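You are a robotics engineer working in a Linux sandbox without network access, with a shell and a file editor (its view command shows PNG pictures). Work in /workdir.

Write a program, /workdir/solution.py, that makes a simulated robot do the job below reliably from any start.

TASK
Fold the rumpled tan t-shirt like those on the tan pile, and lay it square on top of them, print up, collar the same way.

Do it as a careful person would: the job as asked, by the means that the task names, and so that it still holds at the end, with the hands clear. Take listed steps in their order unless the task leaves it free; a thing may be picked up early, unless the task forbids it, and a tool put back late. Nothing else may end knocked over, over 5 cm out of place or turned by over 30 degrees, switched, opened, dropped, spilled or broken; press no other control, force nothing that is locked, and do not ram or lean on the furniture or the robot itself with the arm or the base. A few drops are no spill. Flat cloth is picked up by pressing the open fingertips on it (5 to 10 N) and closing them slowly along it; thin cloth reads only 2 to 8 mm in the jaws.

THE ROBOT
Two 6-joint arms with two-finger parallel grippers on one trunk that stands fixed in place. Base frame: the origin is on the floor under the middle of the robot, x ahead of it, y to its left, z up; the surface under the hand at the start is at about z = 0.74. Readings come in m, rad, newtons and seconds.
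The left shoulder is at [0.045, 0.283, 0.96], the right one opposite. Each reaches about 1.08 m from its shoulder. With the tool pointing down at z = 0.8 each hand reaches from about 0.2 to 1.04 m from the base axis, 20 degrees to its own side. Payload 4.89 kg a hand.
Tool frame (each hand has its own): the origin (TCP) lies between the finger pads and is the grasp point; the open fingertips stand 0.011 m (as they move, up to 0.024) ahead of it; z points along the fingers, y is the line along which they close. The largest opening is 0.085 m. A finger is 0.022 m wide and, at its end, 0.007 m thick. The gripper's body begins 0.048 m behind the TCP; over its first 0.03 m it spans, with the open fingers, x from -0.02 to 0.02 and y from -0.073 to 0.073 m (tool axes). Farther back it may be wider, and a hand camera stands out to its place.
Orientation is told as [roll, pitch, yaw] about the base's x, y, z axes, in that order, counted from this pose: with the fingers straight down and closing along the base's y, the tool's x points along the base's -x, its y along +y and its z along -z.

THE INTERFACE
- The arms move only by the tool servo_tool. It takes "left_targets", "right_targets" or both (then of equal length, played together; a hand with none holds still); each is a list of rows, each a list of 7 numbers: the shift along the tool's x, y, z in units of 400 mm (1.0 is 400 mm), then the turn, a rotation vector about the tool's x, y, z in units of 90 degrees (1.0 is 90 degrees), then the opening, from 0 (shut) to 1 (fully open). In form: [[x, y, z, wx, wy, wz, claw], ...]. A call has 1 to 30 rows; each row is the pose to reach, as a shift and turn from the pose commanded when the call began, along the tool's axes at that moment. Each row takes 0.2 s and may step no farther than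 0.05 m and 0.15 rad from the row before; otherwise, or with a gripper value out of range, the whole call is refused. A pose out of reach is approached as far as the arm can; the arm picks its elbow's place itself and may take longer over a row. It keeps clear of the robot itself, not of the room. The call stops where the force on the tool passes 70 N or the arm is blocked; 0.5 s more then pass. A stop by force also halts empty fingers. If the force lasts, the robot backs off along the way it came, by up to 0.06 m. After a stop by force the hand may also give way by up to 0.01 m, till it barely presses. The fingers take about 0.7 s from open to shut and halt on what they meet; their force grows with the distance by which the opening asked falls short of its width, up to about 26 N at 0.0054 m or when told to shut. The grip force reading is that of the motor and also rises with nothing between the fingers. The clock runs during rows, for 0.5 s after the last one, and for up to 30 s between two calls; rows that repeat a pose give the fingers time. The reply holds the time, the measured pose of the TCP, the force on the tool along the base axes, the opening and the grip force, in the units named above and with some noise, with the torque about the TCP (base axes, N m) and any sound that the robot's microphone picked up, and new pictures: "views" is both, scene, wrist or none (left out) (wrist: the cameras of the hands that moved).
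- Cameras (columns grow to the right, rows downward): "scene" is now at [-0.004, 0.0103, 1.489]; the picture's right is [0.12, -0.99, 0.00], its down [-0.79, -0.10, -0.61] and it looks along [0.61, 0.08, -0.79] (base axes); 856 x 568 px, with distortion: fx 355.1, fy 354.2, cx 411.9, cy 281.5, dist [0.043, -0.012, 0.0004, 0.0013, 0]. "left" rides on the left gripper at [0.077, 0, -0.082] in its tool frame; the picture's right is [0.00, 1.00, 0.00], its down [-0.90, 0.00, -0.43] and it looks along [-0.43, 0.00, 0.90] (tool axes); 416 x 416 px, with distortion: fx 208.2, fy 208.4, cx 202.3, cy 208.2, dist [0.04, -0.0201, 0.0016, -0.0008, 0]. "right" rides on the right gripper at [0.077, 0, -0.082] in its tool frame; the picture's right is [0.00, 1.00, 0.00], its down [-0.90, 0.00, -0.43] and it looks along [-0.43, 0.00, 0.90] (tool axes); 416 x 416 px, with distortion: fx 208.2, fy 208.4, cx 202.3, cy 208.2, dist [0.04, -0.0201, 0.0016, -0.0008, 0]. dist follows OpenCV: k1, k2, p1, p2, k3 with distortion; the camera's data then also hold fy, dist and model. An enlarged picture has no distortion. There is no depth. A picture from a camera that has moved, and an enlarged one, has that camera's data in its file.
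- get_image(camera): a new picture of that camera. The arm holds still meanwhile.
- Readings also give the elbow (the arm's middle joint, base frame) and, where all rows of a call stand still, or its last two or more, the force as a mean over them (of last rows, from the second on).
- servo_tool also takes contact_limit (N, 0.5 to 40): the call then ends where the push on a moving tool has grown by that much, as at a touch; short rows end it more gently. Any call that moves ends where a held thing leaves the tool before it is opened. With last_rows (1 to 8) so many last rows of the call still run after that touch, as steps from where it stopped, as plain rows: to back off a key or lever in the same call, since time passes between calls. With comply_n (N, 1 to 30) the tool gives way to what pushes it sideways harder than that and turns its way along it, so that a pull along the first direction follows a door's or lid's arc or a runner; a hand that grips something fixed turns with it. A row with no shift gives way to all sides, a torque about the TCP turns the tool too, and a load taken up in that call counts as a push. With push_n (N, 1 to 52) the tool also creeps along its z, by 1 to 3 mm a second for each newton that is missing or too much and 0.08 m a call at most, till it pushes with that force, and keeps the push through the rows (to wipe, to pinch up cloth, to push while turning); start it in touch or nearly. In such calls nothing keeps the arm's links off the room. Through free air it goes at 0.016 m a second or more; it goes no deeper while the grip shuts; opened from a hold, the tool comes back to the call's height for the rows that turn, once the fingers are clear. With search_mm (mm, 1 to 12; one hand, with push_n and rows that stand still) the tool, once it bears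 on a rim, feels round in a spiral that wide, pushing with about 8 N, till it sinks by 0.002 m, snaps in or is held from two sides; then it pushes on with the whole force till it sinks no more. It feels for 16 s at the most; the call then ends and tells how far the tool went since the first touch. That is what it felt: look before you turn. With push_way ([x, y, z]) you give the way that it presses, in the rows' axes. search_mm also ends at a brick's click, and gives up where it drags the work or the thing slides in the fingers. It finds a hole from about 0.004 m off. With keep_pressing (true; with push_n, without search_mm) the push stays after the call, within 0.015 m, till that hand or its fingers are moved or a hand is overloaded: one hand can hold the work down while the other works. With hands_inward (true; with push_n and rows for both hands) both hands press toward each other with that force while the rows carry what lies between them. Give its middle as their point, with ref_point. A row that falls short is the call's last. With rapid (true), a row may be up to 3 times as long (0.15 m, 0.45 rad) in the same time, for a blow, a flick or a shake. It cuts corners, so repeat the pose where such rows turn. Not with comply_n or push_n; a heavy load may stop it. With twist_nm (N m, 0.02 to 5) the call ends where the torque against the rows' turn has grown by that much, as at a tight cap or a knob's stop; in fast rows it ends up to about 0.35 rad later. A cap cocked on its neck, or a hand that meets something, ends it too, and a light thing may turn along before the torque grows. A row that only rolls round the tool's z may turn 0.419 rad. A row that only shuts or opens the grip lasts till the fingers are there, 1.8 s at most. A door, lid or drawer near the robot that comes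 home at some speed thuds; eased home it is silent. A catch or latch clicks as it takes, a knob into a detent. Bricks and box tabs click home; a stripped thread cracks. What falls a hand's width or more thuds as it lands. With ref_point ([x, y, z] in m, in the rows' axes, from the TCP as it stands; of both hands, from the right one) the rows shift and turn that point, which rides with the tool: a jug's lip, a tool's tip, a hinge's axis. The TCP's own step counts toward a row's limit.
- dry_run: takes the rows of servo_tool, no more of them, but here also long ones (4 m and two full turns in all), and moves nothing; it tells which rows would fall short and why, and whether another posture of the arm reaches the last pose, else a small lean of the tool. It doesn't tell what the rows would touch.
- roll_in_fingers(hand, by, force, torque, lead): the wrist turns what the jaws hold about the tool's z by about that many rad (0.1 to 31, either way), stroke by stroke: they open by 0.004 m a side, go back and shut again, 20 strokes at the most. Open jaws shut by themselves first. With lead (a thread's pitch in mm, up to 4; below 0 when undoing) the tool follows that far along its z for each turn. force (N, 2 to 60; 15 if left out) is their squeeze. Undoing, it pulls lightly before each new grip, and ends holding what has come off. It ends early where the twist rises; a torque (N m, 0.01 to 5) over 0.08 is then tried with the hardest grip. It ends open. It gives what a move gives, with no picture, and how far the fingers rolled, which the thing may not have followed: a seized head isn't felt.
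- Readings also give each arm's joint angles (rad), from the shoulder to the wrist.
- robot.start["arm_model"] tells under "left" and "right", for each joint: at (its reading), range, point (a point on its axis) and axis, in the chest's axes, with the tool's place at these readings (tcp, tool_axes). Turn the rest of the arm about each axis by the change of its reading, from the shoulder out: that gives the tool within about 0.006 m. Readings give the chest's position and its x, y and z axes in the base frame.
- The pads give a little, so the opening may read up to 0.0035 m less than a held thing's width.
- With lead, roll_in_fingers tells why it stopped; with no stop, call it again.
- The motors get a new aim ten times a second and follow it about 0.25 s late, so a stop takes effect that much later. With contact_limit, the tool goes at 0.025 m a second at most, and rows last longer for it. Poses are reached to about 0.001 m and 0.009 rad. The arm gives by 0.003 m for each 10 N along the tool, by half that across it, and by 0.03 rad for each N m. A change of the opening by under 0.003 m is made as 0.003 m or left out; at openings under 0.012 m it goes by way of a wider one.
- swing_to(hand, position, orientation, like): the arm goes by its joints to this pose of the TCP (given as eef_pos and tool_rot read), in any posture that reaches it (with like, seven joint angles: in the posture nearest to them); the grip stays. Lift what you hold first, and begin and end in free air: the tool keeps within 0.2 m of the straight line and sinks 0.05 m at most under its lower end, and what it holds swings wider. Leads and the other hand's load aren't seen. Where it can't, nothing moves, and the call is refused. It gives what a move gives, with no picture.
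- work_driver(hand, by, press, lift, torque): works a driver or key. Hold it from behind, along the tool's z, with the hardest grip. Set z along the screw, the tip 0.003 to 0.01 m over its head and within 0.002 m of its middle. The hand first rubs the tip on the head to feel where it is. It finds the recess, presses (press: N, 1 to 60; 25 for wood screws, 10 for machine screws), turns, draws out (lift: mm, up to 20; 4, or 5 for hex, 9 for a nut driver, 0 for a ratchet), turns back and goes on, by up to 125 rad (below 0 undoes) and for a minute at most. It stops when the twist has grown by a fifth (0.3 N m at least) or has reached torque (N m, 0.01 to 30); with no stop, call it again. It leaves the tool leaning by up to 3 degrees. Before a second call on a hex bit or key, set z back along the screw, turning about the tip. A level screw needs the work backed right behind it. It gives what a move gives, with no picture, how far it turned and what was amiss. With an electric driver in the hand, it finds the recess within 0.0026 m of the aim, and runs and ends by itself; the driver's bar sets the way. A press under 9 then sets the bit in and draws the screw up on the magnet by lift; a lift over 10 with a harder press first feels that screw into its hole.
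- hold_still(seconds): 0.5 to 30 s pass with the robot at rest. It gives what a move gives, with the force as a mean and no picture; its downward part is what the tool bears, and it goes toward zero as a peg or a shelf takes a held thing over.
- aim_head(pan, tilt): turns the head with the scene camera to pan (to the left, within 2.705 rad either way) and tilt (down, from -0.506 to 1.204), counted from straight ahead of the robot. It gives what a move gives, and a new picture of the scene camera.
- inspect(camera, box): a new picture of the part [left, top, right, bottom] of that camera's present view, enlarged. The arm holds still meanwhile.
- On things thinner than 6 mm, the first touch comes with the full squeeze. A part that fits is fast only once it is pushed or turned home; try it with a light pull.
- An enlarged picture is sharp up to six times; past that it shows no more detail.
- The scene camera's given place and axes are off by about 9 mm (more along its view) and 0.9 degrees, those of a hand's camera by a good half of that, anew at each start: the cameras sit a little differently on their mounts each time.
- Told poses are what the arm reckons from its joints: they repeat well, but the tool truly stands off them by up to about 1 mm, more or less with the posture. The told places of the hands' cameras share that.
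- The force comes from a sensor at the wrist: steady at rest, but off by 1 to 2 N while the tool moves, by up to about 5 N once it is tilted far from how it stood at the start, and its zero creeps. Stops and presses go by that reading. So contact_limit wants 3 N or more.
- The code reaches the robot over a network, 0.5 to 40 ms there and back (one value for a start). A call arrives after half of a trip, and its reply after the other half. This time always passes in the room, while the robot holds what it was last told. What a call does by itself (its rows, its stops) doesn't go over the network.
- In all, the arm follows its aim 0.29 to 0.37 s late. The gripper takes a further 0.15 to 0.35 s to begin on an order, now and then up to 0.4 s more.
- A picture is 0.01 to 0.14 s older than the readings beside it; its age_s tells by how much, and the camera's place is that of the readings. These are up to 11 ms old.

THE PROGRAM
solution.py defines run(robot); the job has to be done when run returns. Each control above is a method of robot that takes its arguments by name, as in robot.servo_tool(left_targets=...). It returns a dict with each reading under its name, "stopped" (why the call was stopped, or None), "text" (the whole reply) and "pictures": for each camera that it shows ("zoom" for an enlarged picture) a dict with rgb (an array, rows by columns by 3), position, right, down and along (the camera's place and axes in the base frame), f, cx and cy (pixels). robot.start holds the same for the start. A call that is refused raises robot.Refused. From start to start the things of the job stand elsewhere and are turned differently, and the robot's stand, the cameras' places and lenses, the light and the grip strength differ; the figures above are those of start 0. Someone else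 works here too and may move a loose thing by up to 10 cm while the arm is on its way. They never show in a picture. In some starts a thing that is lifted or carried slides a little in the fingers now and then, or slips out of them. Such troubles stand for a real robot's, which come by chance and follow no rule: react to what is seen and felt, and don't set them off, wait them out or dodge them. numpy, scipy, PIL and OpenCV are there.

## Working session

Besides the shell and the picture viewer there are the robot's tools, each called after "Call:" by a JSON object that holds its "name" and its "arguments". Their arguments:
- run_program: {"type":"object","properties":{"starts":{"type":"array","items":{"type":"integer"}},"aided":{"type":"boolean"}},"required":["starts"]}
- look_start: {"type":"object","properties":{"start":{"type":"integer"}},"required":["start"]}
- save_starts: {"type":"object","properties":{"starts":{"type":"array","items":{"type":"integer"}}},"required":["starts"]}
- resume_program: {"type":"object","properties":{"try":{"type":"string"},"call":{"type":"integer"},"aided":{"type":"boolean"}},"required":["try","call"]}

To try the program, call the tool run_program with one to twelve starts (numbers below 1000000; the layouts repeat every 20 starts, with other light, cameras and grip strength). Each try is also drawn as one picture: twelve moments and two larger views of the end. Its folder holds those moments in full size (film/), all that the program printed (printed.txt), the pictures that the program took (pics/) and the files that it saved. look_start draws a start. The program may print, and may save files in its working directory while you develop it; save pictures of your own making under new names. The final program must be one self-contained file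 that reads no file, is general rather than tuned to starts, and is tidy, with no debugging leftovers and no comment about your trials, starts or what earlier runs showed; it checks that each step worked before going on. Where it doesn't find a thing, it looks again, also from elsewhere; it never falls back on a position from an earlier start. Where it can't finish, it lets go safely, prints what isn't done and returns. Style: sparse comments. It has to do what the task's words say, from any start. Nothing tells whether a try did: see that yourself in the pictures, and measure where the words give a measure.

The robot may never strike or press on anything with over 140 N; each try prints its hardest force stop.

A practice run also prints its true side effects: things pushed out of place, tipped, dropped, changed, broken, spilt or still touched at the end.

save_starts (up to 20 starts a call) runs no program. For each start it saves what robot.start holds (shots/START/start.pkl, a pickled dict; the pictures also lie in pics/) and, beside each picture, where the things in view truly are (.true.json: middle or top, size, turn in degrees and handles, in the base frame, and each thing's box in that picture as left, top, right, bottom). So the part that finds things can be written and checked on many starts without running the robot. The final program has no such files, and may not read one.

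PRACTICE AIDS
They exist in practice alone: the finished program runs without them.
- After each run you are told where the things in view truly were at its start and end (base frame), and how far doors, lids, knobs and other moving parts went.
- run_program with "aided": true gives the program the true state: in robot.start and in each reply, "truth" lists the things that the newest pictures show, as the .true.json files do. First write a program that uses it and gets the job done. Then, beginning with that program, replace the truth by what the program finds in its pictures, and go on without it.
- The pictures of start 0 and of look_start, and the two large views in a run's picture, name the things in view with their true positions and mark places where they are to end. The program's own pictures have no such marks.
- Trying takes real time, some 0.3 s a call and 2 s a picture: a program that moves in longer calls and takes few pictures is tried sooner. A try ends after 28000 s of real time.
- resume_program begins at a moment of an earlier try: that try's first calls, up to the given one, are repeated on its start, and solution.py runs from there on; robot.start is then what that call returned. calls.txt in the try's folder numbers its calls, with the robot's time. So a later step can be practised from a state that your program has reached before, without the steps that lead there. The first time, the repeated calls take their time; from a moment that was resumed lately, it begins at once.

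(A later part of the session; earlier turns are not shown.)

```bash
cd /workdir; cat dev/p_job.py
```

```text
# The job: spread the shirt, turn it over with one side folded in, fold the other side, halve it, stack it.

SHIRT_LENGTH, HALF_BODY = 0.688, 0.235
FOLDED_WIDTH = 0.264
ALONG_BODY = np.arange(0.1, 0.63, 0.04)
TOLERANCE = 0.025
LEFT_REACH = 1.088
TURNING_OVER, TURNING_ROUND = np.radians([(50, -50), (45, 135)])


def camera_over(xy, height, yaw):
    """The pose in which a hand's camera, at this height, has the place amid what it sees beside the fingers."""
    return at(xy + (0.077 - 0.1 * height) * unit(yaw), height - 0.082 - FINGERTIP), down(yaw)


def through(key, ways, parts=5):
    keys = [key(*ways[0])]
    for a, b in zip(ways, ways[1:]):
        keys += [key(*(x + t * (y - x) for x, y in zip(a, b))) for t in np.arange(1, parts + 1) / parts]
    return keys


class Job:
    def __init__(self, robot):
        self.robot, self.arms = robot, Arms(robot)
        self.mounts = {camera: np.zeros(6) for camera in CAMERAS}
        self.table = self.pile = self.shirt = self.opened = None

    def scene(self):
        picture = self.robot.inspect(camera="scene", box=self.box)["pictures"]["zoom"]
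        return View("scene", picture, self.mounts["scene"])

    def hand_views(self, hands):
        return [View(hand, self.arms.now["pictures"][hand], self.mounts[hand]) for hand in hands]

    def views_from(self, **places):
        """Each place is x, y, height and yaw of a hand's camera."""
        self.arms.travel({hand: camera_over(place[:2], *place[2:]) for hand, place in places.items()}, views="wrist")
        return self.hand_views(places)

    def survey(self, pan):
        picture = self.robot.aim_head(pan=pan, tilt=0.92)["pictures"]["scene"]
        cols, rows = View("scene", picture, np.zeros(6)).pixels(vec((0.25, -0.8), (0.25, 0.55), (1.1, -0.8), (1.1, 0.55)), 0)
        size = vec(*picture["rgb"].shape[1::-1]) - 1
        self.box = np.clip([(cols.min(), rows.min()), (cols.max(), rows.max())], 0, size).astype(int).ravel().tolist()
        views = self.views_from(left=(0.45, 0.26 + pan + 0.12, 0.5, 0), right=(0.45, -0.28 + pan + 0.12, 0.5, 0))
        views.insert(0, self.scene())
        table = Table(views[0])
        corner = vec(table.near, table.left, 0, 0)
        for left, right in (((0.33, -0.28, 0.36, -1.3), (0.28, -0.74, 0.36, 1.3)),
                            ((0.38, -0.28, 0.42, -2.7), (0.35, -0.97, 0.42, 2.2)),
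                            ((0.28, -0.44, 0.33, -0.5), (0.23, -0.89, 0.36, 0.3))):
            views += self.views_from(left=corner + left, right=corner + right)
        self.mounts = fit_mounts(views)
        self.table = Table(views[0])
        self.find_pile(views)

    def find_pile(self, views):
        blocks = patches(grown(grown(self.table.cloth(views, 0.02), -0.04), 0.04), 0.05)
        expect(blocks, "the pile is not in sight")
        block = max(blocks, key=lambda b: b.sum() / np.prod(cv2.minAreaRect(np.argwhere(b).astype("f4"))[1]))
        self.pile = self.measure_pile(PLAN[block].mean(0, dtype=float), views)

    def measure_pile(self, middle, views):
        return Pile(self.table, self.views_from(right=(*middle, 0.5, QUARTER))[0], views, middle)

    def pile_drift(self, view):
        return drift(self.pile.view, view, polygon(self.pile.corners()), self.pile.height)

    def sightings(self):
        """Looks for the shirt from one place after another, and gives its shape whenever it is seen."""
        table, self.shirt = self.table, None
        for x, y, height in ((0.4, 0, 0.5), (0.28, -0.08, 0.44), (0.5, 0.05, 0.44)):
            views = self.views_from(left=(table.near + x, table.left + y - 0.19, height, -QUARTER),
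                                    right=(table.near + x, table.left + y - 0.66, height, QUARTER))
            self.views = [self.scene(), *views]
            moved = self.pile_drift(self.views[0])
            if moved.any():
                self.pile = self.measure_pile(self.pile.corners().mean(0) + moved, self.views)
            pieces = patches(table.cloth(self.views) & ~grown(polygon(self.pile.corners()), 0.03), 0.02)
            if pieces:
                self.shirt = Shape(pieces[0])
                yield self.shirt
        expect(self.shirt, "the shirt is not in sight")

    def look(self, near):
        """The frame at the collar, which should be near the one given, if any."""
        for shirt in self.sightings():
            collar = shirt.collar(near)
            if collar:
                return collar
        expect(near, "the collar is hidden")
        u, v = near.uv(self.shirt.outline)
        front = v[abs(u) < 0.1].min(initial=1)
        expect(abs(front) < 0.04, "the collar is not where it was laid")
        return Frame(near.xy(0, front), near.heading)

    def approach(self, spots, opening):
        fingers = [xy + way * (opening / 2 + 0.007) * axes[:2, 1] for xy, axes in spots.values() for way in (1, -1)]
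        expect(self.table.bears(fingers).all(), "the shirt lies at the table's edge")
        self.arms.hover(spots, opening)
        if drift(self.views[0], self.scene(), self.shirt.mask, 0.006).any():
            raise Missed("the shirt has been moved")

    def take(self, spots, opening=0.035, **options):
        self.approach(spots, opening)
        self.arms.pinch(**options)
        if self.arms.holding() != HANDS:
            raise Missed("a pinch caught no cloth")

    def carry(self, *keys, **options):
        self.arms.move(*keys, **options)
        expect(self.arms.holding() == HANDS, "the shirt slipped out of the fingers")

    def put_down(self):
        """Opens the hands; what they hold is first lowered, and trailed onto the table if it hangs."""
        arms, table = self.arms, self.table
        holding = arms.holding() if arms.opening == 0 else ()
        if any(arms.tip(hand)[2] > TABLE + 0.2 for hand in holding):
            middle = np.mean([arms.tip(hand)[:2] for hand in holding], 0)
            to_centre, way = vec(table.near + 0.33, table.left - 0.41) - middle, vec(0.2, -0.09 if holding == HANDS else -0.27)
            with suppress(Interrupted):
                arms.move({hand: at((0.5, 0.62 * SIDE[hand]), 0.4) for hand in HANDS if hand not in holding},
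                          {hand: arms.tip(hand) + flat(to_centre - way) for hand in holding},
                          {hand: at(arms.tip(hand) + flat(to_centre + way), 0.03) for hand in holding})
        high = [hand for hand in holding if arms.tip(hand)[2] > TABLE + 0.045]
        if high:
            with suppress(Interrupted):
                arms.move({hand: at(arms.tip(hand), 0.03) for hand in high}, contact_limit=8)
        arms.let_go(max(0.025, arms.opening))

    def tauten(self, stride, widest):
        """Draws the left hand away until the cloth between the hands just pulls; gives their distance."""
        arms = self.arms
        way = arms.tip("left") - arms.tip("right")
        strides, way = int((widest - length(way)) / stride), way / length(way)
        arms.stay(3)
        slack = (arms.force("right") - arms.force("left")) @ way / 2
        for _ in range(strides):
            self.carry({"left": arms.tip("left") + stride * way}, rest=2)
            if (arms.force("right") - arms.force("left")) @ way / 2 - slack > 1.5:
                break
        return length(arms.tip("left") - arms.tip("right"))

    def lay_crosswise(self, x, y, span, stride, widest, centred=False):
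        """Hangs the shirt taut between the hands and trails it toward the robot, till the right hand is at x, y."""
        def key(x, height):
            right = y - centred * span / 2
            return {"left": (at((x, right + span), height), down(-QUARTER)), "right": (at((x, right), height), down(-QUARTER))}

        way, top = self.arms.tip("left") - self.arms.tip("right"), self.table.far - 0.085
        first = at(self.arms.tip("right"), 0.1)
        self.carry({"left": first + span * flat(way) / length(way[:2]), "right": first}, key(top - 0.1, 0.42), key(top, 0.53))
        span = self.tauten(stride, widest)
        self.carry(key(x + 0.41, 0.39), key(x + 0.075, 0.06), key(x, 0.016))
        self.arms.let_go(0.02, {hand: vec(-0.025, 0, 0) for hand in HANDS})

    def shake_out(self, directions):
        """Stretches the shirt between its corners in these two directions and lays it down again."""
        shirt, table, spots = self.shirt, self.table, {}
        for hand, direction in zip(HANDS, directions):
            ring = shirt.outline[table.bears(shirt.outline, 0.012) & (length(shirt.outline - ARM_BASE[hand][:2]) < 0.99)]
            expect(len(ring), "the shirt is out of reach")
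            corner = ring[np.argmax(ring @ unit(direction))]
            inward = unit(angle_of(PLAN[shirt.mask & (length(PLAN - corner) < 0.06)].mean(0) - corner))
            spots[hand] = corner + 0.028 * inward, closing_along(inward, -0.8)
        span = length(spots["left"][0] - spots["right"][0])
        if span < 0.2:
            raise Missed("the corners lie too close together")
        self.take(spots)
        self.lay_crosswise(max(0.38, table.near + 0.09), table.left - 0.39, np.clip(span - 0.03, 0.22, 0.6), 0.02, 0.74, centred=True)

    def open_up(self):
        """Shakes the shirt out till it lies open and print up, with its collar not toward the robot; gives that frame."""
        for swerve in (0, 0.3, -0.3, 0.15, -0.15, 0.45, -0.45, 0):
            shirt = next(self.sightings())
            guesses = [Frame(shirt.middle + 0.23 * unit(heading), heading) for heading in np.arange(-np.pi, np.pi, 0.15)]
            collar, tried = self.pile.find_print(self.views, guesses, 0.5, 0.18), self.opened
            if collar and abs(collar.heading) < 1.9 and not (tried and length(collar.origin - tried.origin) < 0.01):
                self.opened = collar
                return collar
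            if collar:
                directions = TURNING_ROUND
            elif shirt.area > 0.14:
                directions = TURNING_OVER
            else:
                directions = shirt.ends(), shirt.ends() - np.pi
            try:
                self.shake_out(np.add(directions, swerve))
            except Missed as missed:
                log("MISSED", missed)
                self.put_down()
        raise Trouble("the shirt does not open up")

    def shoulder(self, collar, u, usual_yaw):
        inner, middle, outer = (self.shirt.edge(collar.xy(u + d, 0.1), collar.ahead) for d in (-0.015, 0, 0.015))
        return middle - 0.019 * collar.ahead, closing_along(outer - inner, usual_yaw)

    def hem_corner(self, frame, side, inset, back):
        """A place by the hem's corner, so far inside the side edge and the hem."""
        corner = self.shirt.corner(side * frame.left - frame.ahead)
        hem = self.shirt.edge(corner - 0.03 * side * frame.left, -frame.ahead)
        return self.shirt.edge(hem + back * frame.ahead, side * frame.left) - inset * side * frame.left

    def spread(self, collar, _):
        """Lifts the shirt by its shoulders and lays it out at full length."""
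        table, spots = self.table, {}
        collar.heading = wrap(collar.heading)
        expect(abs(collar.heading) < 1.9, "the collar lies toward the robot")
        for hand, widest in (("left", 0.19), ("right", 0.13)):
            us = np.arange(0.07, widest + 0.01, 0.02)
            unfolded = self.shirt.depth(collar.xy(SIDE[hand] * (us + 0.03), 0.8 * us)) > 0
            spots[hand] = self.shoulder(collar, SIDE[hand] * max(us[unfolded], default=0.07), collar.heading)
        self.take(spots, 0.04)
        held = {hand: collar.uv(xy) for hand, (xy, _) in spots.items()}
        yaws = {hand: wrap(angle_of(axes[:, 1]) - QUARTER - collar.heading) for hand, (_, axes) in spots.items()}

        def key(xy, height, heading, slope, tilt):
            frame, poses = Frame(xy, heading), {}
            for hand, (u, v) in held.items():
                lower = v - held["right"][1]
                tip = at(frame.xy(u - 0.008 * SIDE[hand], lower * np.cos(slope)), height - lower * np.sin(slope))
                poses[hand] = tip, turned(down(heading + yaws[hand]), flat(frame.left), -tilt)
            return poses

        goal = Frame(vec(table.near + 0.42, table.left - 0.715), np.radians(-62))
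        self.carry(*through(key, [(collar.xy(0, held["right"][1]), 0.08, np.clip(collar.heading, -0.6, 0.8), 0.3, 0.15),
                                  (goal.xy(0.07, 0.4), 0.36, -0.42, QUARTER, 0.4),
                                  (goal.xy(0, 0.66), 0.73, goal.heading, QUARTER, 0.5)]))
        self.carry(*through(key, [(goal.xy(0, 0.56), 0.63, goal.heading, QUARTER, 0.5),
                                  (goal.xy(0, 0.09), 0.09, goal.heading, 0.9, 0.4),
                                  (goal.origin, 0.016, goal.heading, 0, 0.2)]))
        self.arms.let_go()
        return Frame(goal.xy(0, -held["right"][1]), goal.heading)

    def turn_over(self, collar, laid):
        """Hangs the shirt from the line of its first fold and lays it print down, with that side folded in."""
        table, shirt, body = self.table, self.shirt, Frame(collar.origin, laid.heading)
        corner = shirt.corner(body.left - body.ahead)
        ring = shirt.outline[abs(length(shirt.outline - corner) - 0.097) < 0.002]
        on_hem = ring[np.argmin(ring @ (body.left + body.ahead))]
        hem = on_hem + 0.042 * unit(angle_of(corner - on_hem) - QUARTER)
        u = next((u for u in (0.139, 0.12) if shirt.depth(collar.xy(u + 0.012, 0.07)) > 0), 0.1)
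        shoulder = self.shoulder(collar, u, body.heading)[0]
        expect(length(hem - shoulder) > 0.5 and body.uv(corner)[0] > 0.05, "the shirt is not spread out")
        self.take({"left": (hem, closing_along(corner - on_hem, body.heading)), "right": (shoulder, down(body.heading))}, force=9)
        goal = Frame(vec(max(0.512, table.near + 0.198), table.left - 0.812), -QUARTER)
        span = min(length(hem - shoulder), 0.595)
        self.lay_crosswise(goal.origin[0] - u + 0.015, goal.origin[1] + 0.056, span, 0.01, span + 0.085)
        return goal

    def fold_side(self, collar, laid):
        """Folds the far side in, with its sleeve."""
        shirt, frame = self.shirt, Frame(collar.origin, laid.heading)
        frame = Frame(frame.origin, frame.heading - np.polyfit(ALONG_BODY, shirt.side(frame, -1, ALONG_BODY), 1)[0])
        near, tip = shirt.side(frame, -1, ALONG_BODY), shirt.corner(frame.left + 0.3 * frame.ahead)
        hem = self.hem_corner(frame, 1, 0.012, 0.02)
        expect(not self.pile.find_print(self.views, [frame]), "the print is still on top")
        expect(np.ptp(near) < 0.04 and abs(near.mean() + FOLDED_WIDTH / 2) < 0.04, "the first side is not folded straight")
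        expect(length(hem - frame.xy(HALF_BODY, SHIRT_LENGTH - 0.02)) < 0.08, "the shirt does not lie flat")
        crease = near.mean() + np.clip(-2 * near.mean(), FOLDED_WIDTH - 0.01, FOLDED_WIDTH + 0.004)
        sleeve = self.shoulder(frame, min(frame.uv(tip)[0] - 0.028, 0.31), -1.0)
        twists = {"left": 0, "right": -2 * wrap(angle_of(sleeve[1][:, 1]) - QUARTER - frame.heading)}
        spots = {"left": (hem, down(frame.heading)), "right": sleeve}
        self.take(spots)
        keys = [{} for _ in range(8)]
        for hand, (xy, axes) in spots.items():
            u, v = frame.uv(xy)
            loose = u - crease - 0.0175 * abs(axes[:2, 1] @ frame.left) - 0.007
            for key, angle in zip(keys, np.linspace(0, np.pi, 9)[1:]):
                across = crease + np.cos(angle) * (u - crease if angle < QUARTER else loose)
                along = v + SIDE[hand] * 0.006 * np.sqrt(abs(np.sin(angle)))
                height = 0.4 * loose * np.sin(angle) + 0.022 * min(1, angle)
                key[hand] = at(frame.xy(across, along), height), turned(axes, UP, twists[hand] * angle / np.pi)
        self.carry(*keys, step=0.03)
        self.arms.let_go()
        return frame

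    def fold_in_half(self, collar, laid):
        """Takes the shoulders over the corners of the hem, which brings the print on top."""
        arms, shirt, frame = self.arms, self.shirt, Frame(collar.origin, laid.heading)
        left, right = shirt.side(frame, 1, ALONG_BODY), shirt.side(frame, -1, ALONG_BODY)
        expect(abs(left - right - FOLDED_WIDTH).max() < 0.06, "the sides are not folded in evenly")
        skew, u = np.polyfit(ALONG_BODY, (left + right) / 2, 1)
        frame = Frame(frame.xy(u, 0), frame.heading - skew)
        slant, spots, inward, hems = 0.2, {}, {}, {}
        for hand, side in SIDE.items():
            inward[hand] = -np.cos(slant) * side * frame.left - np.sin(slant) * frame.ahead
            corner = shirt.edge(frame.xy(shirt.side(frame, side, [0.07])[0] - 0.02 * side, 0.1), frame.ahead)
            spots[hand] = corner + 0.005 * side * frame.left - 0.017 * frame.ahead, closing_along(inward[hand], 0.5 * side)
            hems[hand] = shirt.edge(self.hem_corner(frame, side, 0.015, 0.025), -frame.ahead) + 0.015 * side * frame.left
        self.take(spots, 0.033, towards=inward, thickness=0.006)
        held = {hand: frame.uv(arms.tip(hand)[:2]) for hand in HANDS}
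        collar_v = frame.uv((hems["left"] + hems["right"]) / 2)[1] + 0.08
        keys = [{} for _ in range(10)]
        for hand, (u, v) in held.items():
            lean = -0.25 * frame.ahead if hand == "left" else 0.2 * frame.left
            for key, angle in zip(keys, np.linspace(0, np.pi, 11)[1:]):
                t = (1 - np.cos(angle)) / 2
                xy = frame.xy(u + 0.002 * SIDE[hand], v + t * (collar_v + 0.004 - 2 * v))
                yaw = frame.heading + QUARTER + SIDE[hand] * (QUARTER - slant) * (1 - angle / QUARTER)
                key[hand] = at(xy, 0.14 * np.sin(angle) + 0.022 * min(1, angle)), turned(down(yaw), flat(lean), t * length(lean))
        self.carry(*keys, step=0.035)
        arms.let_go(0.02, {hand: 0.025 * flat(np.cos(slant) * side * frame.left - np.sin(slant) * frame.ahead) for hand, side in SIDE.items()})
        self.hems = {"left": hems["right"], "right": hems["left"]}
        return Frame(frame.xy(0, collar_v), wrap(frame.heading + np.pi))

    def draw_nearer(self, frame, size):
        """Slides the folded shirt toward the pile, with the fingertips pressed on it by the fold."""
        arms, upright = self.arms, down(frame.heading + np.pi)
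        self.approach({hand: (frame.xy(0.1 * side, size - 0.035), turned(upright, flat(frame.ahead), -0.16 * side))
                       for hand, side in SIDE.items()}, 0.013)
        arms.press(9, 0.008)
        arms.move({hand: arms.tip(hand) - flat(0.135 * frame.ahead) for hand in HANDS}, step=0.012, push_n=9)
        arms.let_go(0.013)

    def take_all_layers(self, frame, slant, tilt):
        """Scoops up the hem's corners with the shoulders on them; gives where they are held."""
        arms, bite, opening = self.arms, 0.043, 0.071
        hems = {hand: frame.uv(corner) for hand, corner in self.hems.items()}
        v = max(v for _, v in hems.values()) + 0.013
        spots, inward = {}, {}
        for hand, side in SIDE.items():
            inward[hand] = -np.cos(slant) * side * frame.left - np.sin(slant) * frame.ahead
            axes = turned(closing_along(inward[hand], frame.heading + np.pi), np.cross(flat(inward[hand]), UP), tilt)
            xy = frame.xy(hems[hand][0], v) + (bite - opening / 2) * inward[hand]
            spots[hand] = np.maximum(xy, (self.table.near + opening / 2 + 0.02, -np.inf)), axes
        self.take(spots, opening, towards=inward, force=10, thickness=0.003 + opening / 2 * np.sin(tilt))
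        tips = {hand: arms.tip(hand) for hand in HANDS}
        lift = [{hand: tip + up * UP + flat(together * inward[hand] - back * frame.ahead) for hand, tip in tips.items()}
                for up, back, together in ((0.006, 0, 0), (0.025, 0, 0), (0.08, 0.07, 0.025))]
        self.carry(*lift[1:], step=0.03, limit=0.8, views="wrist")
        self.views = self.hand_views(HANDS)
        stays = [self.table.cloth([view])[polygon(frame.box(u - 0.002 * side, u - 0.02 * side, v - 0.001, v + 0.011))].mean()
                 for view, side, (u, v) in zip(self.hand_views(HANDS), SIDE.values(), hems.values())]
        self.note("lifted", bite, np.round(stays, 2).tolist(), [c.round(4).tolist() for c in self.hems.values()])
        if max(stays) > 0.6:
            self.carry(*lift[1::-1], step=0.03, limit=0.8)
            self.drop_corners(frame)
            raise Missed("the hem stays behind")
        return [frame.uv(tips[hand][:2]) for hand in HANDS]

    def drop_corners(self, frame, pull=0):
        """Lets go of the corners; with pull, the right hand stays on and first draws the cloth so far its way."""
        arms, outward = self.arms, {hand: flat(side * frame.left) for hand, side in SIDE.items()}
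        sweep = {hand: (V["clear"][hand == "right"] + 0.03 * arms.pose(hand)[1][:, 2] @ out) * out + 0.01 * UP for hand, out in outward.items()}
        if pull > 0.006:
            arms.let_go(0.03, {"left": sweep.pop("left")}, 0.05)
            arms.opening = 0
            arms.move({"right": arms.tip("right") - flat(pull * frame.left)}, step=0.01)
        arms.let_go(0.03, sweep, 0.05)

    def stack(self, collar, laid):
        """Takes all layers at the corners beside the collar and lays the shirt on the pile."""
        pile, frame = self.pile, Frame(collar.origin, laid.heading)
        stations = np.arange(0.08, 0.3, 0.03)
        frame.origin = frame.xy(np.mean([self.shirt.side(frame, side, stations) for side in (1, -1)]), 0)
        size = frame.uv(self.shirt.edge(frame.origin, -frame.ahead))[1]
        expect(pile.find_print(self.views, [frame]), "the print is not on top")
        expect(abs(size - pile.length) < 0.04, "the shirt is not folded to the size of the pile")
        moved, laid.origin = collar.origin - laid.origin, collar.origin
        if length(moved) > 0.04:
            self.hems = {hand: corner + moved for hand, corner in self.hems.items()}
        if length(self.hems["right"] - ARM_BASE["right"][:2]) > 0.965:
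            self.draw_nearer(frame, size)
            raise Missed("the far corner is out of reach")
        slant, tilt = 0.15, 0.14
        left, right = self.take_all_layers(frame, slant, tilt)
        us, v = {"left": left[0] + 0.002, "right": right[0] - 0.002}, (left[1] + right[1]) / 2
        hang = size - v
        log("HELD", left, right, "size", size)

        def key(xy, height, heading, out_left, ahead_left, out_right, ahead=0):
            travel, poses = Frame(xy, heading), {}
            for hand, out in (("left", out_left), ("right", out_right)):
                axes = turned(down(heading + np.pi - SIDE[hand] * slant), flat(travel.ahead), -SIDE[hand] * out)
                poses[hand] = at(travel.xy(us[hand], 0), height), turned(axes, flat(travel.left), ahead_left * (hand == "left") - ahead)
            return poses

        top = Frame(pile.frame.xy(-0.005, (pile.length - size) / 2 - 0.002) + self.pile_drift(self.scene()), pile.frame.heading)
        out = top.xy(us["left"], v) - ARM_BASE["left"][:2]
        short = out * max(0, 1 - LEFT_REACH / length(out))
        end = top.xy(0, v) - short
        top.origin -= 0.5 * (short @ top.ahead) * top.ahead
        log("SHORT", short)
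        self.carry(*through(key, [(frame.xy(0, v + 0.17), 0.215, frame.heading - 0.05, tilt, 0, tilt),
                                  (frame.xy(0, 0.35), hang + 0.04, frame.heading - 0.35, tilt, 0, 0.1),
                                  (top.xy(0.32, size - 0.1), hang + pile.height + 0.07, top.heading + 0.5, 0.4, 0.3, 0),
                                  (top.xy(0, size + 0.035), hang + pile.height + 0.055, top.heading, 0.6, 0.6, 0)]), limit=0.8, braking=6, rest=4)
        self.carry(*through(key, [(top.xy(0, size + 0.035), hang + pile.height, top.heading, 0.6, 0.6, 0, 0),
                                  (end - 0.014 * top.ahead, pile.height + 0.07, top.heading, 0.5, 0, 0.45, 0.55),
                                  (end, pile.height + 0.024, top.heading, 0.5, 0, 0.45, 0.55)]), step=0.03, limit=0.802)
        self.drop_corners(top, -1.4 * short @ top.left)

    def attempt(self, step, laid):
        """Looks at what the last step has laid, and does the next one."""
        for tries_left in (3, 2, 1, 0):
            try:
                return step(self.look(laid), laid)
            except Missed as missed:
                log("MISSED", missed)
                if not tries_left:
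                    raise
                self.put_down()

    def fold_and_stack(self, anew):
        laid = self.spread(self.open_up(), None) if anew else self.attempt(self.spread, None)
        for step in (self.turn_over, self.fold_side, self.fold_in_half, self.stack):
            laid = self.attempt(step, laid)

    def check_pile(self):
        before, table = self.pile, self.table
        self.views = self.views_from(left=(table.near + 0.3, table.left - 0.19, 0.5, -QUARTER),
                                     right=(table.near + 0.3, table.left - 0.66, 0.5, QUARTER))
        self.views.insert(0, self.scene())
        now = self.measure_pile(before.corners().mean(0), self.views)
        u, v = before.frame.uv(now.corners()) - np.array(before.frame.uv(before.corners()))
        log("CHECK", now.height, now.width, now.length, u.round(3), v.round(3))
        expect(now.height > before.height + 0.005, "the shirt is not on the pile")
        expect(before.find_print([now.above], [before.frame], 0.5, height=now.height), "the print does not lie like that of the pile")
        expect(abs(np.r_[u, v]).max() < TOLERANCE, "the shirt does not lie square on the pile")
```

```bash
cd /workdir; cat dev/p_base.py dev/p_move.py dev/p_run.py
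```

```text
"""Fold the rumpled t-shirt and lay it square on the pile of folded ones."""
from contextlib import suppress

import cv2
import numpy as np
from scipy import ndimage
from scipy.spatial.transform import Rotation

HANDS = ("left", "right")
SIDE = {"left": 1.0, "right": -1.0}
TABLE = 0.74
UP = np.array([0.0, 0.0, 1.0])
QUARTER = np.pi / 2


class Trouble(Exception):
    pass


class Missed(Trouble):
    """The shirt lies as it lay, so the step can be tried again."""


def expect(condition, otherwise):
    if not condition:
        raise Trouble(otherwise)


def vec(*values):
    return np.array(values, float)


def unit(angle):
    return vec(np.cos(angle), np.sin(angle))


def angle_of(d):
    return np.arctan2(d[1], d[0])


def wrap(angle):
    return (angle + np.pi) % (2 * np.pi) - np.pi


def length(d):
    return np.linalg.norm(d, axis=-1)


def at(xy, height):
    return vec(xy[0], xy[1], TABLE + height)


class Frame:
    """Garment coordinates: u to the left of the heading, v back from the origin."""

    def __init__(self, origin, heading):
        self.origin, self.heading = np.asarray(origin, float), heading
        self.ahead, self.left = unit(heading), unit(heading + QUARTER)

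    def xy(self, u, v):
        return self.origin + np.multiply.outer(u, self.left) - np.multiply.outer(v, self.ahead)

    def uv(self, xy):
        d = xy - self.origin
        return d @ self.left, -d @ self.ahead

    def box(self, right, left, front, back):
        return self.xy(vec(right, left, left, right), vec(front, front, back, back))


# Moving: paths are laid out for the fingertips, and the tool leans where the reach asks for it.

ARM_BASE = {hand: vec(0.06, 0.42 * SIDE[hand], 0.96) for hand in HANDS}
FINGERTIP = 0.023
FULL_OPENING = 0.085
LONGEST_STRETCH = 0.797
FIRM_GRIP = 8.5


class Interrupted(Trouble):
    pass


def flat(xy):
    return vec(xy[0], xy[1], 0)


def turned(axes, about, angle):
    return Rotation.from_rotvec(about / length(about) * angle).as_matrix() @ axes


def down(yaw):
    """Fingers down, closing across the direction yaw."""
    return turned(np.diag([-1.0, 1.0, -1.0]), UP, yaw)


def closing_along(direction, usual_yaw):
    return down(usual_yaw + wrap(2 * (angle_of(direction) - QUARTER - usual_yaw)) / 2)


def turn_between(a, b):
    return Rotation.from_matrix(a.T @ b).as_rotvec()


def blend(a, b, t):
    return a[0] + t * (b[0] - a[0]), a[1] @ Rotation.from_rotvec(t * turn_between(a[1], b[1])).as_matrix()


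def wrist_of(hand, tip, axes):
    """The arm's two wrist points, from its base, and the normal of the plane that the arm moves in."""
    outer = tip - (0.242 + FINGERTIP) * axes[:, 2] - ARM_BASE[hand]
    normal = flat(unit(angle_of(outer) + QUARTER + SIDE[hand] * np.arcsin(0.134 / max(length(outer[:2]), 0.14))))
    offset = np.cross(axes[:, 2], normal)
    return outer - 0.1 * offset / length(offset), outer, normal


def stretch(hand, tip, axes):
    """The distance that upper arm and forearm have to span."""
    inner, _, normal = wrist_of(hand, tip, axes)
    return length(inner - (inner @ normal) * normal)


def last_joint(hand, tip, axes):
    inner, outer, _ = wrist_of(hand, tip, axes)
    return np.arctan2(-axes[:, 0] @ np.cross(outer - inner, axes[:, 2]), -axes[:, 0] @ (outer - inner))


def spheres(hand, tip, axes):
    """The arm as rows of centre and radius."""
    inner, outer, normal = wrist_of(hand, tip, axes)
    out, inward, span = np.cross(normal, UP), -SIDE[hand] * normal, min(stretch(hand, tip, axes), 0.8169)
    rise = np.arctan2(inner[2], inner @ out) + np.arccos((0.425**2 + span**2 - 0.392**2) / (2 * 0.425 * span))
    elbow = 0.425 * (np.cos(rise) * out + np.sin(rise) * UP)
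    palm = tip - ARM_BASE[hand] - 0.095 * axes[:, 2]
    links = [(0.137 * inward, elbow + 0.137 * inward, 0.06), (elbow + 0.17 * inward, elbow - 0.03 * inward, 0.062),
             (elbow, inner - 0.127 * inward, 0.045), (inner - 0.17 * inward, inner, 0.045),
             (1.5 * inner - 0.5 * outer, outer, 0.045), (outer - 0.05 * axes[:, 2], palm, 0.045),
             (palm - 0.05 * axes[:, 1], palm + 0.05 * axes[:, 1], 0.025), (palm, palm + 0.077 * axes[:, 0], 0.022)]
    return np.vstack([np.linspace(np.r_[a + ARM_BASE[hand], r], np.r_[b + ARM_BASE[hand], r], 10) for a, b, r in links])


def clearance(poses):
    left, right = (spheres(hand, *poses[hand]) for hand in HANDS)
    return (length(left[:, None, :3] - right[:, :3]) - left[:, 3:] - right[:, 3]).min()


def within_reach(hand, tip, axes, about=None, limits=(0.165, LONGEST_STRETCH)):
    """The axes, leaned as little as will do."""
    about, most = (np.cross(tip - ARM_BASE[hand], UP), 1.5) if about is None else (about, 0.95)
    tried = []
    for angle in sorted(np.arange(-0.94, most, 0.02), key=abs):
        leaning = turned(axes, about, angle)
        span = stretch(hand, tip, leaning)
        tried.append((abs(span - np.clip(span, *limits)), leaning))
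        if tried[-1][0] == 0:
            break
    return min(tried, key=lambda pair: pair[0])[1]


def off_the_table(tip, axes):
    """The pose, raised if the body of a leaning gripper would touch the table."""
    return at(tip, max(tip[2] - TABLE, 0.008 + abs(axes[2]) @ (0.02, 0.075, -0.071))), axes


class Arms:
    def __init__(self, robot):
        self.robot, self.now = robot, robot.start
        self.opening = FULL_OPENING

    def pose(self, hand):
        axes = Rotation.from_euler("xyz", self.now[hand + "_tool_rot"]).as_matrix() @ down(0)
        return self.now[hand + "_eef_pos"] + FINGERTIP * axes[:, 2], axes

    def tip(self, hand):
        return self.pose(hand)[0]

    def holding(self):
        return tuple(hand for hand in HANDS if 0.001 < self.now[hand + "_opening"] < 0.02)

    def force(self, hand):
        return np.array(self.now[hand + "_ft_force"])

    def play(self, rows, openings=None, **options):
        """rows: for each step of time, the poses (fingertip, axes) of the hands that move."""
        for first in range(0, len(rows), 30):
            targets = {}
            for hand in rows[0]:
                tip, axes = self.pose(hand)
                claws = openings or [self.opening] * 30
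                targets[hand + "_targets"] = [
                    np.r_[(p - tip - FINGERTIP * (a - axes)[:, 2]) @ axes / 0.4, turn_between(axes, a) / QUARTER, claw / FULL_OPENING].tolist()
                    for (p, a), claw in zip((row[hand] for row in rows[first:first + 30]), claws)]
            self.now = self.robot.servo_tool(**targets, **options)
            if self.now["stopped"]:
                raise Interrupted(self.now["stopped"])
            if max(length(self.tip(hand) - tip) for hand, (tip, _) in rows[first:first + 30][-1].items()) > 0.04:
                raise Interrupted("an arm fell short of its aim")

    def plan(self, keys, step=0.043, limit=LONGEST_STRETCH, braking=0):
        """Rows that lead through the keys; each key gives a hand a pose, or a fingertip place alone."""
        aim = {hand: self.pose(hand) for hand in HANDS if any(hand in key for key in keys)}
        path, steps = [aim], [0.0]
        for key in keys:
            begin, aim = aim, dict(aim)
            for hand, goal in key.items():
                aim[hand] = goal if isinstance(goal, tuple) else (goal, aim[hand][1])
            parts = 2 + int(max(length(aim[h][0] - begin[h][0]) for h in aim) / 0.03)
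            for t in np.arange(1, parts + 1) / parts:
                poses = {hand: blend(begin[hand], aim[hand], t) for hand in aim}
                poses = {hand: off_the_table(tip, within_reach(hand, tip, axes, limits=(0.165, limit))) for hand, (tip, axes) in poses.items()}
                shift = max(length(poses[h][0] - path[-1][h][0]) for h in aim)
                turn = max(length(turn_between(poses[h][1], path[-1][h][1])) for h in aim)
                steps.append(steps[-1] + max(shift / step, turn / 0.13, 1e-6))
                path.append(poses)
        rows, pace = [], np.minimum(1, np.arange(1 + int(steps[-1] + braking / 2), 0, -1) / (braking + 1))
        for x in np.interp(np.cumsum(pace) / pace.sum() * steps[-1], steps, range(len(steps))):
            i = min(int(x), len(path) - 2)
            rows.append({hand: blend(path[i][hand], path[i + 1][hand], x - i) for hand in aim})
        return rows

    def move(self, *keys, step=0.043, limit=LONGEST_STRETCH, braking=0, rest=0, **options):
        rows = self.plan(keys, step, limit, braking)
        self.play(rows + rows[-1:] * rest, **options)

    def travel(self, goal, **options):
        """Takes empty hands to their poses by a way on which the arms stay apart and no wrist winds up."""
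        now = {hand: self.pose(hand) for hand in HANDS}

        def merit(rows):
            rolls = np.array([[last_joint(hand, *row[hand]) for hand in row] for row in rows])
            return min(clearance({**now, **row}) for row in rows) - (abs(rolls).max() > 2.95)

        ways = [[goal]] + [[{hand: goal[hand]}, goal] for hand in goal]
        for yaw in (0, -1.2, 1.2):
            home = {hand: (vec(0.52, 0.3 * SIDE[hand], 1.0), down(yaw)) for hand in HANDS}
            ways += [[home] + way for way in ways[:1 + len(goal)]]
        tried = []
        for keys in ways:
            rows = self.plan(keys)
            tried.append((merit(rows), rows))
            if tried[-1][0] > min(0.04, clearance(now) - 0.005, clearance({**now, **rows[-1]}) - 0.005):
                break
        self.play(max(tried, key=lambda pair: pair[0])[1], **options)

    def stay(self, rows=1, hands=HANDS, **options):
        self.play([{hand: self.pose(hand) for hand in hands}] * rows, **options)

    def grip(self, opening, **options):
        self.opening = opening
        self.stay(**options)

    def hover(self, spots, opening, height=0.07):
        poses = {hand: (at(xy, height), within_reach(hand, at(xy, 0), axes, axes[:, 1], (0.18, LONGEST_STRETCH - 0.002)))
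                 for hand, (xy, axes) in spots.items()}
        log("REACH", [round(stretch(hand, at(tip, 0), axes), 3) for hand, (tip, axes) in poses.items()], [round(axes[2, 0], 2) for _, axes in poses.values()])
        expect(all(stretch(hand, at(tip, 0), axes) < LONGEST_STRETCH + 0.025 for hand, (tip, axes) in poses.items()), "the shirt is out of reach")
        self.opening = opening
        self.travel(poses)

    def press(self, force, thickness):
        """From a hover: presses the fingertips on the cloth."""
        free = {hand: self.force(hand)[2] for hand in HANDS}
        self.move({hand: at(self.tip(hand), thickness + 0.011 * abs(self.pose(hand)[1][2, 0])) for hand in HANDS}, step=0.014)
        for _ in range(4):
            self.stay(3, push_n=force)
            if all(self.force(hand)[2] - free[hand] > 0.68 * force for hand in HANDS):
                break

    def pinch(self, force=8, thickness=0.004, towards=None):
        """Shuts the pressed fingertips along the cloth; the finger on the side that towards gives stays in its place."""
        self.press(force, thickness)
        if towards:
            gaps = np.linspace(self.opening, 0.014, 2 + int(self.opening / 0.009))[1:].tolist()
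            ways = {hand: flat(towards[hand]) - abs(self.pose(hand)[1][2, 1]) * UP for hand in HANDS}
            self.play([{hand: (self.tip(hand) + ways[hand] * (self.opening - gap) / 2, self.pose(hand)[1]) for hand in HANDS}
                       for gap in gaps], gaps, push_n=force)
        self.grip(0, push_n=force)
        self.tighten()

    def tighten(self):
        """Cloth gives way after the fingers have halted on it, so a slack grip is eased and shut anew."""
        for _ in range(2):
            slack = [hand for hand in self.holding() if self.now[hand + "_grip_force"] < FIRM_GRIP]
            if slack:
                self.grip(max(0.006, *(self.now[hand + "_opening"] + 0.001 for hand in slack)), hands=slack)
                self.grip(0, hands=slack)

    def let_go(self, opening=0.025, sweep=None, wider=0):
        """Opens the hands, slides each by its sweep out from under the cloth, and lifts them."""
        hands = sweep or HANDS
        self.grip(opening, hands=hands)
        self.opening = max(opening, wider)
        clear = {hand: self.tip(hand) + (sweep[hand] if sweep else 0) for hand in hands}
        above = {hand: clear[hand] - 0.03 * self.pose(hand)[1][:, 2] + 0.06 * UP for hand in hands}
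        self.move(clear, above, step=0.016 if sweep else 0.025)


def retry(job, action, variants):
    for variant in variants:
        try:
            return action(*variant)
        except (Trouble, job.robot.Refused) as trouble:
            log("TROUBLE", trouble)
            last = trouble
            job.put_down()
    raise last


def run(robot):
    job = Job(robot)
    try:
        retry(job, job.survey, [(-0.12,), (-0.22,), (0.0,)])
        retry(job, job.fold_and_stack, [(False,)] + [(True,)] * V["rounds"])
        job.check_pile()
    except (Trouble, robot.Refused) as trouble:
        print("The shirt is not neatly folded on the pile:", trouble)
```

```bash
cd /workdir; cat dev/p_see.py dev/p_pile.py
```

```text
# Seeing: every picture is redrawn as a plan of the table.

CELL = 0.0015
PLAN_CORNER = vec(1.2, 0.66)
PLAN_ROWS, PLAN_COLS = 700, 1060
CLOTH_CONTRAST = 0.14, 0.18
CAMERAS = ("scene",) + HANDS
MOUNT_SPREAD = np.array([[6, 6, 12, 10, 10, 10], [3.5, 3.5, 7, 6, 6, 6], [3.5, 3.5, 7, 6, 6, 6]]) / 1000


def to_xy(px):
    return PLAN_CORNER - np.asarray(px, float)[..., ::-1] * CELL


def to_px(xy):
    return ((PLAN_CORNER - xy) / CELL)[..., ::-1]


PLAN = to_xy(np.dstack(np.meshgrid(np.arange(PLAN_COLS), np.arange(PLAN_ROWS)))).astype("f4")


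def blur(image, sigma):
    return cv2.GaussianBlur(image.astype("f4"), (0, 0), sigma)


def grown(mask, by):
    if by < 0:
        return cv2.distanceTransform(mask.astype("u1"), cv2.DIST_L2, 5) > -by / CELL
    return cv2.distanceTransform((~mask).astype("u1"), cv2.DIST_L2, 5) <= by / CELL


def patches(mask, least_area=0.004):
    _, labels, stats, _ = cv2.connectedComponentsWithStats(mask.astype("u1"), connectivity=4)
    order = 1 + np.argsort(-stats[1:, cv2.CC_STAT_AREA])
    return [labels == i for i in order if stats[i, cv2.CC_STAT_AREA] * CELL**2 > least_area]


def polygon(points):
    return cv2.fillPoly(np.zeros(PLAN.shape[:2], "u1"), [to_px(points).round().astype("i4")], 1) > 0


def tint(rgb, sigma=1.2):
    """Excess of green: low on the brown table, high on the tan cloth, in warm or cold light."""
    return np.log(blur(rgb, sigma) + 4) @ np.float32([-1, 2, -1])


def two_levels(values):
    cut = np.percentile(values, [5, 95]).mean()
    for _ in range(5):
        low, high = np.median(values[values < cut]), np.median(values[values >= cut])
        cut = (low + high) / 2
    return low, high


def detail(rgb):
    grey = np.log(blur(rgb[..., 1], 1) + 12)
    return grey - blur(grey, 6)


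class View:
    def __init__(self, camera, picture, mount):
        self.camera, self.picture = camera, picture
        self.remount(mount)

    def remount(self, mount):
        told = np.stack([self.picture[k] for k in ("right", "down", "along")], 1)
        self.axes = told @ Rotation.from_rotvec(mount[3:]).as_matrix()
        self.origin = self.picture["position"] + told @ mount[:3]

    def pixels(self, xy, height):
        p = self.picture
        d = xy @ self.axes[:2].astype("f4") + ((at((0, 0), height) - self.origin) @ self.axes).astype("f4")
        x, y = (d[..., i] / np.maximum(d[..., 2], 1e-3) for i in (0, 1))
        k1, k2, p1, p2, k3 = np.float32(p.get("dist", [0] * 5))
        r2 = np.minimum(x * x + y * y, 3)
        radial = 1 + r2 * (k1 + r2 * (k2 + r2 * k3))
        col = p["cx"] + p["f"] * (x * radial + 2 * p1 * x * y + p2 * (r2 + 2 * x * x))
        row = p["cy"] + p.get("fy", p["f"]) * (y * radial + 2 * p2 * x * y + p1 * (r2 + 2 * y * y))
        return np.where(r2 < 3, col, -9).astype("f4"), row.astype("f4")

    def plan(self, height, cells=PLAN):
        """The picture as if all lay at this height, and where it shows anything."""
        col, row = self.pixels(cells, height)
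        rgb = np.ascontiguousarray(self.picture["rgb"])
        above_fingers = self.picture["cy"] + 0.11 * self.picture["f"]
        last_row = rgb.shape[0] - 3 if self.camera == "scene" else above_fingers
        seen = (col > 2) & (col < rgb.shape[1] - 3) & (row > 2) & (row < last_row)
        return cv2.remap(rgb, col, row, cv2.INTER_LINEAR), seen


def shared_rays(views, reach, half=11, height=0.01):
    """Rays (camera axes) from each view to small marks that at least three of them show."""
    plans = [view.plan(height) for view in views]
    images = [detail(rgb) for rgb, _ in plans]
    span = half + reach
    inner = np.pad(np.ones((PLAN_ROWS - 2 * span, PLAN_COLS - 2 * span), bool), span)
    usable = [grown(seen, -1.5 * half * CELL) & inner for _, seen in plans]
    shared = (usable[0] & (sum(usable) > 2)).astype("u1")
    rays = []
    for c, r in cv2.goodFeaturesToTrack(images[0], 400, 0.003, 10, mask=shared, blockSize=9)[:, 0].astype(int):
        mark = images[0][r - half:r + half + 1, c - half:c + half + 1]
        found = np.zeros((len(views), 3))
        for i, view in enumerate(views):
            if not usable[i][r, c]:
                continue
            around = images[i][r - span:r + span + 1, c - span:c + span + 1]
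            fit = cv2.matchTemplate(around, mark, cv2.TM_CCOEFF_NORMED)
            _, best, _, (a, b) = cv2.minMaxLoc(fit)
            rival = cv2.circle(fit.copy(), (a, b), 4, -1, -1).max()
            if best < max(0.75, rival + 0.06) or max(abs(a - reach), abs(b - reach)) == reach:
                continue
            before, after = vec(fit[b, a - 1], fit[b - 1, a]), vec(fit[b, a + 1], fit[b + 1, a])
            px = vec(c + a, r + b) - reach + 0.5 * (before - after) / (before + after - 2 * best - 1e-6)
            ray = (at(to_xy(px), height) - view.origin) @ view.axes
            found[i] = ray / length(ray)
        if found.any(1).sum() > 2:
            rays.append(found)
    return np.array(rays)


def fit_mounts(views):
    """Offsets of the cameras on their mounts that make their rays meet, the lowest on the table."""
    def meet(x, rays, weight):
        mounts = dict(zip(CAMERAS, x.reshape(3, 6) * MOUNT_SPREAD))
        for view in views:
            view.remount(mounts[view.camera])
        d = np.einsum("vij,kvj->kvi", np.array([view.axes for view in views]), rays)
        origins = np.array([view.origin for view in views])
        across = (np.eye(3) - d[..., :, None] * d[..., None, :]) * weight[..., None, None]
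        points = np.linalg.solve(across.sum(1), np.einsum("kvij,vj->ki", across, origins)[..., None])[..., 0]
        gaps = points[:, None] - origins
        return points[:, 2], (gaps - d * (gaps * d).sum(-1, keepdims=True)) * (weight > 0)[..., None]

    def errors(x):
        heights, gaps = meet(x, rays, weight)
        sag = heights[flat].mean() - TABLE - 0.001
        return np.r_[(gaps * np.sqrt(weight)[..., None]).ravel() / 0.002, x, sag / 0.0007]

    x = np.zeros(18)
    for reach in (24, 16):
        rays = shared_rays(views, reach)
        if len(rays) < 20:
            break
        weight = rays.any(-1) * 1.0
        for scale in (0.008, 0.004, 0.002, 0.002):
            heights, gaps = meet(x, rays, weight)
            sure = length(gaps).max(1) <= max(2 * scale, np.median(length(gaps).max(1)))
            flat = sure & (abs(heights - np.percentile(heights[sure], 10, method="nearest")) < 0.003)
            weight = rays.any(-1) / (1 + (length(gaps) / scale) ** 2) ** 2
            now = errors(x)
            slopes = np.stack([(errors(x + 0.01 * e) - now) / 0.01 for e in np.eye(18)], 1)
            x = x - np.linalg.lstsq(slopes, now, rcond=None)[0]
        meet(x, rays, weight)
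    return dict(zip(CAMERAS, x.reshape(3, 6) * MOUNT_SPREAD))


def drift(before, after, mask, height):
    """How far the thing under the mask has clearly moved between two views."""
    old, new = (np.clip(detail(view.plan(height)[0]), -0.08, 0.08) for view in (before, after))
    mask, reach = grown(mask, 0.01), 80
    x, y, w, h = cv2.boundingRect(mask.astype("u1"))
    mark = (old * mask)[y:y + h, x:x + w]
    around = np.pad(new, reach)[y:y + h + 2 * reach, x:x + w + 2 * reach]
    fit = cv2.matchTemplate(around, mark, cv2.TM_CCORR) / (mark**2).sum()
    _, best, _, place = cv2.minMaxLoc(fit)
    log("DRIFT", height, round(best, 2), round(float(fit[reach, reach]), 2), place)
    moved = best > max(0.35, 1.6 * fit[reach - 2:reach + 3, reach - 2:reach + 3].max())
    return (to_xy(place) - to_xy((reach, reach))) * moved


def chest(view, collar, margin, height):
    """The fine detail of the part where the print belongs."""
    u, v = np.meshgrid(np.arange(-0.09 - margin, 0.09 + margin, CELL), np.arange(0.13 - margin, 0.33 + margin, CELL))
    grey = np.log(blur(view.plan(height, collar.xy(u, v))[0][..., 1], 2.5) + 12)
    return np.clip(grey - blur(grey, 9), -0.15, 0.15)


class Shape:
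    """The outline of a piece of cloth on the table."""

    COLLAR = np.array([[0.079, 0.002], [0.06, 0.009], [0.04, 0.014], [0.02, 0.017], [0.0, 0.018],
                       [0.088, 0.01], [0.098, 0.019], [0.11, 0.025], [0.125, 0.032]])

    def __init__(self, mask):
        self.mask = mask
        inside, outside = (cv2.distanceTransform(m.astype("u1"), cv2.DIST_L2, 5) for m in (mask, ~mask))
        self.depths = (inside - outside - np.where(mask, 0.5, -0.5)) * CELL
        outline = max(cv2.findContours(mask.astype("u1"), cv2.RETR_EXTERNAL, cv2.CHAIN_APPROX_NONE)[0], key=len)
        self.outline = to_xy(outline[:, 0])
        self.middle, self.area = PLAN[mask].mean(0, dtype=float), mask.sum() * CELL**2

    def depth(self, xy):
        cols, rows = to_px(np.atleast_2d(xy)).T
        return ndimage.map_coordinates(self.depths, [rows, cols], order=1, mode="nearest").squeeze()

    def edge(self, start, direction):
        """The last point of cloth on a line."""
        line = start + np.outer(np.arange(-0.3, 0.8, 0.001), direction)
        inside = np.flatnonzero(self.depth(line) > 0)
        expect(len(inside), "the shirt does not lie as expected")
        return line[inside[-1]]

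    def side(self, frame, side, stations):
        """u of a side edge at each v."""
        return np.array([frame.uv(self.edge(frame.xy(0, v), side * frame.left))[0] for v in stations])

    def ends(self):
        """The direction from one end to the other, to the left."""
        axis = np.linalg.eigh(np.cov(PLAN[self.mask].T))[1][:, 1]
        return angle_of(axis) % np.pi

    def corner(self, direction):
        reach = self.outline @ direction
        return self.outline[reach > reach.max() - 0.003].mean(0)

    def collar(self, near=None):
        """The frame between the two tips of the collar, found on the outline, or None."""
        ring = ndimage.gaussian_filter1d(self.outline, 1.5, axis=0, mode="wrap")
        bulge = length(ring - (np.roll(ring, 7, 0) + np.roll(ring, -7, 0)) / 2)
        bulge *= self.depth((np.roll(ring, 7, 0) + np.roll(ring, -7, 0)) / 2) > 0
        tips = ring[(bulge == ndimage.maximum_filter1d(bulge, 9, mode="wrap")) & (bulge > 0.0012)]
        u, v = np.vstack([self.COLLAR, self.COLLAR * [-1, 1]]).T
        best, least = None, 0.007 if near else 0.005
        for a in tips:
            for b in tips[abs(length(tips - a) - 0.152) < 0.03]:
                frame = Frame((a + b) / 2, angle_of(a - b) - QUARTER)
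                frame.origin += 0.002 * frame.ahead
                if near and (length(frame.origin - near.origin) > 0.16 or frame.ahead @ near.ahead < 0.8):
                    continue
                misfit = np.abs(self.depth(frame.xy(u * length(a - b) / 0.155, v))).mean()
                if misfit < least and self.depth(frame.xy(vec(-0.07, 0, 0.07), vec(0.05, 0.06, 0.05))).min() > 0.01:
                    best, least = frame, misfit
        return best


class Table:
    def __init__(self, view):
        rgb, seen = view.plan(0)
        values = tint(rgb, 2.5)
        before_robot = seen & (abs(PLAN - vec(0.65, -0.1)) < (0.25, 0.45)).all(-1)
        low, high = two_levels(values[before_robot])
        bare = patches(grown(seen & (blur(values, 3) < low + 0.35 * (high - low)), -0.006), 0.1)
        expect(bare, "the table is not in sight")
        top = grown(bare[0], 0.006)
        xs = np.array([PLAN[cells, 0, 0][[-1, 0]] for cells in top.T if cells.any()], float)
        ys = np.array([PLAN[0, cells, 1][[-1, 0]] for cells in top if cells.any()], float)
        self.near, self.right = (np.percentile(ends[:, 0], 30) for ends in (xs, ys))
        self.far, self.left = (np.percentile(ends[:, 1], 70) for ends in (xs, ys))
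        self.corners = np.array([[self.near, self.right], [self.near, self.left], [self.far, self.left], [self.far, self.right]])
        self.mask = grown(polygon(self.corners), -0.004)
        self.levels = {}

    def bears(self, points, margin=0.005):
        return ((points > self.corners[0] + margin) & (points < self.corners[2] - margin)).all(-1)

    def tone(self, view, height):
        """0 on the bare table and 1 on cloth, and where that is known."""
        rgb, seen = view.plan(height)
        seen &= self.mask
        values = tint(rgb)
        if view.camera not in self.levels:
            low, high = two_levels(values[seen & (rgb.max(-1) < 235)])
            self.levels[view.camera] = low, np.clip(high - low, *CLOTH_CONTRAST)
        low, contrast = self.levels[view.camera]
        return np.where(rgb.min(-1) > 215, 1, (values - low) / contrast), seen

    def cloth(self, views, height=0.003):
        """Cells that no view shows bare."""
        covered, known = self.mask.copy(), np.zeros_like(self.mask)
        for view in views:
            tone, seen = self.tone(view, height)
            covered &= ~seen | ((tone > 0.65) & (blur(tone, 3) > 0.45))
            known |= seen
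        return grown(grown(ndimage.binary_fill_holes(covered & known), -0.0015), 0.0015)


class Pile:
    """The pile as seen from above: its height, its outline, and the frame at the collar of a shirt laid on it."""

    def __init__(self, table, above, others, middle):
        col, row = to_px(middle).round().astype(int)
        cells = PLAN[row - 70:row + 70, col - 60:col + 60]

        def likeness(height):
            model = detail(above.plan(height, cells)[0])
            plans = [view.plan(height, cells) for view in others]
            return sum(np.corrcoef(model.ravel(), detail(rgb).ravel())[0, 1] for rgb, seen in plans if seen.all())

        self.height = max(np.arange(0.01, 0.12, 0.002), key=likeness)
        cores = patches(grown(table.cloth([above], self.height - 0.01), -0.04))
        expect(cores, "the pile is not in sight")
        mask = grown(min(cores, key=lambda core: length(PLAN[core].mean(0) - middle)), 0.04)
        centre, size, angle = cv2.minAreaRect(PLAN[mask])
        heading = np.radians(angle) + QUARTER * (size[1] > size[0])
        top = grown(mask, -0.04)
        ink = np.average(PLAN[top], 0, detail(above.plan(self.height)[0])[top] ** 2)
        if (ink - centre) @ unit(heading) > 0:
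            heading += np.pi
        self.width, self.length = sorted(size)
        self.frame = Frame(centre + self.length / 2 * unit(heading), wrap(heading))
        self.above, self.view = above, others[0]

    def corners(self):
        return self.frame.box(-self.width / 2, self.width / 2, 0, self.length)

    def find_print(self, views, guesses, least=0.35, margin=0.04, height=0.006):
        """The collar's frame, as told by a print like the pile's near one of the guessed frames, or None."""
        model, best, collar = chest(self.above, self.frame, 0, self.height), least, None
        for view in views:
            for guess in guesses:
                fit = cv2.matchTemplate(chest(view, guess, margin, height), model, cv2.TM_CCOEFF_NORMED)
                _, likeness, _, place = cv2.minMaxLoc(fit)
                if likeness > best:
                    best, collar = likeness, Frame(guess.xy(*(CELL * vec(*place) - margin)), guess.heading)
        log("PRINT", round(best, 2), collar and (collar.origin, collar.heading))
        return collar
```

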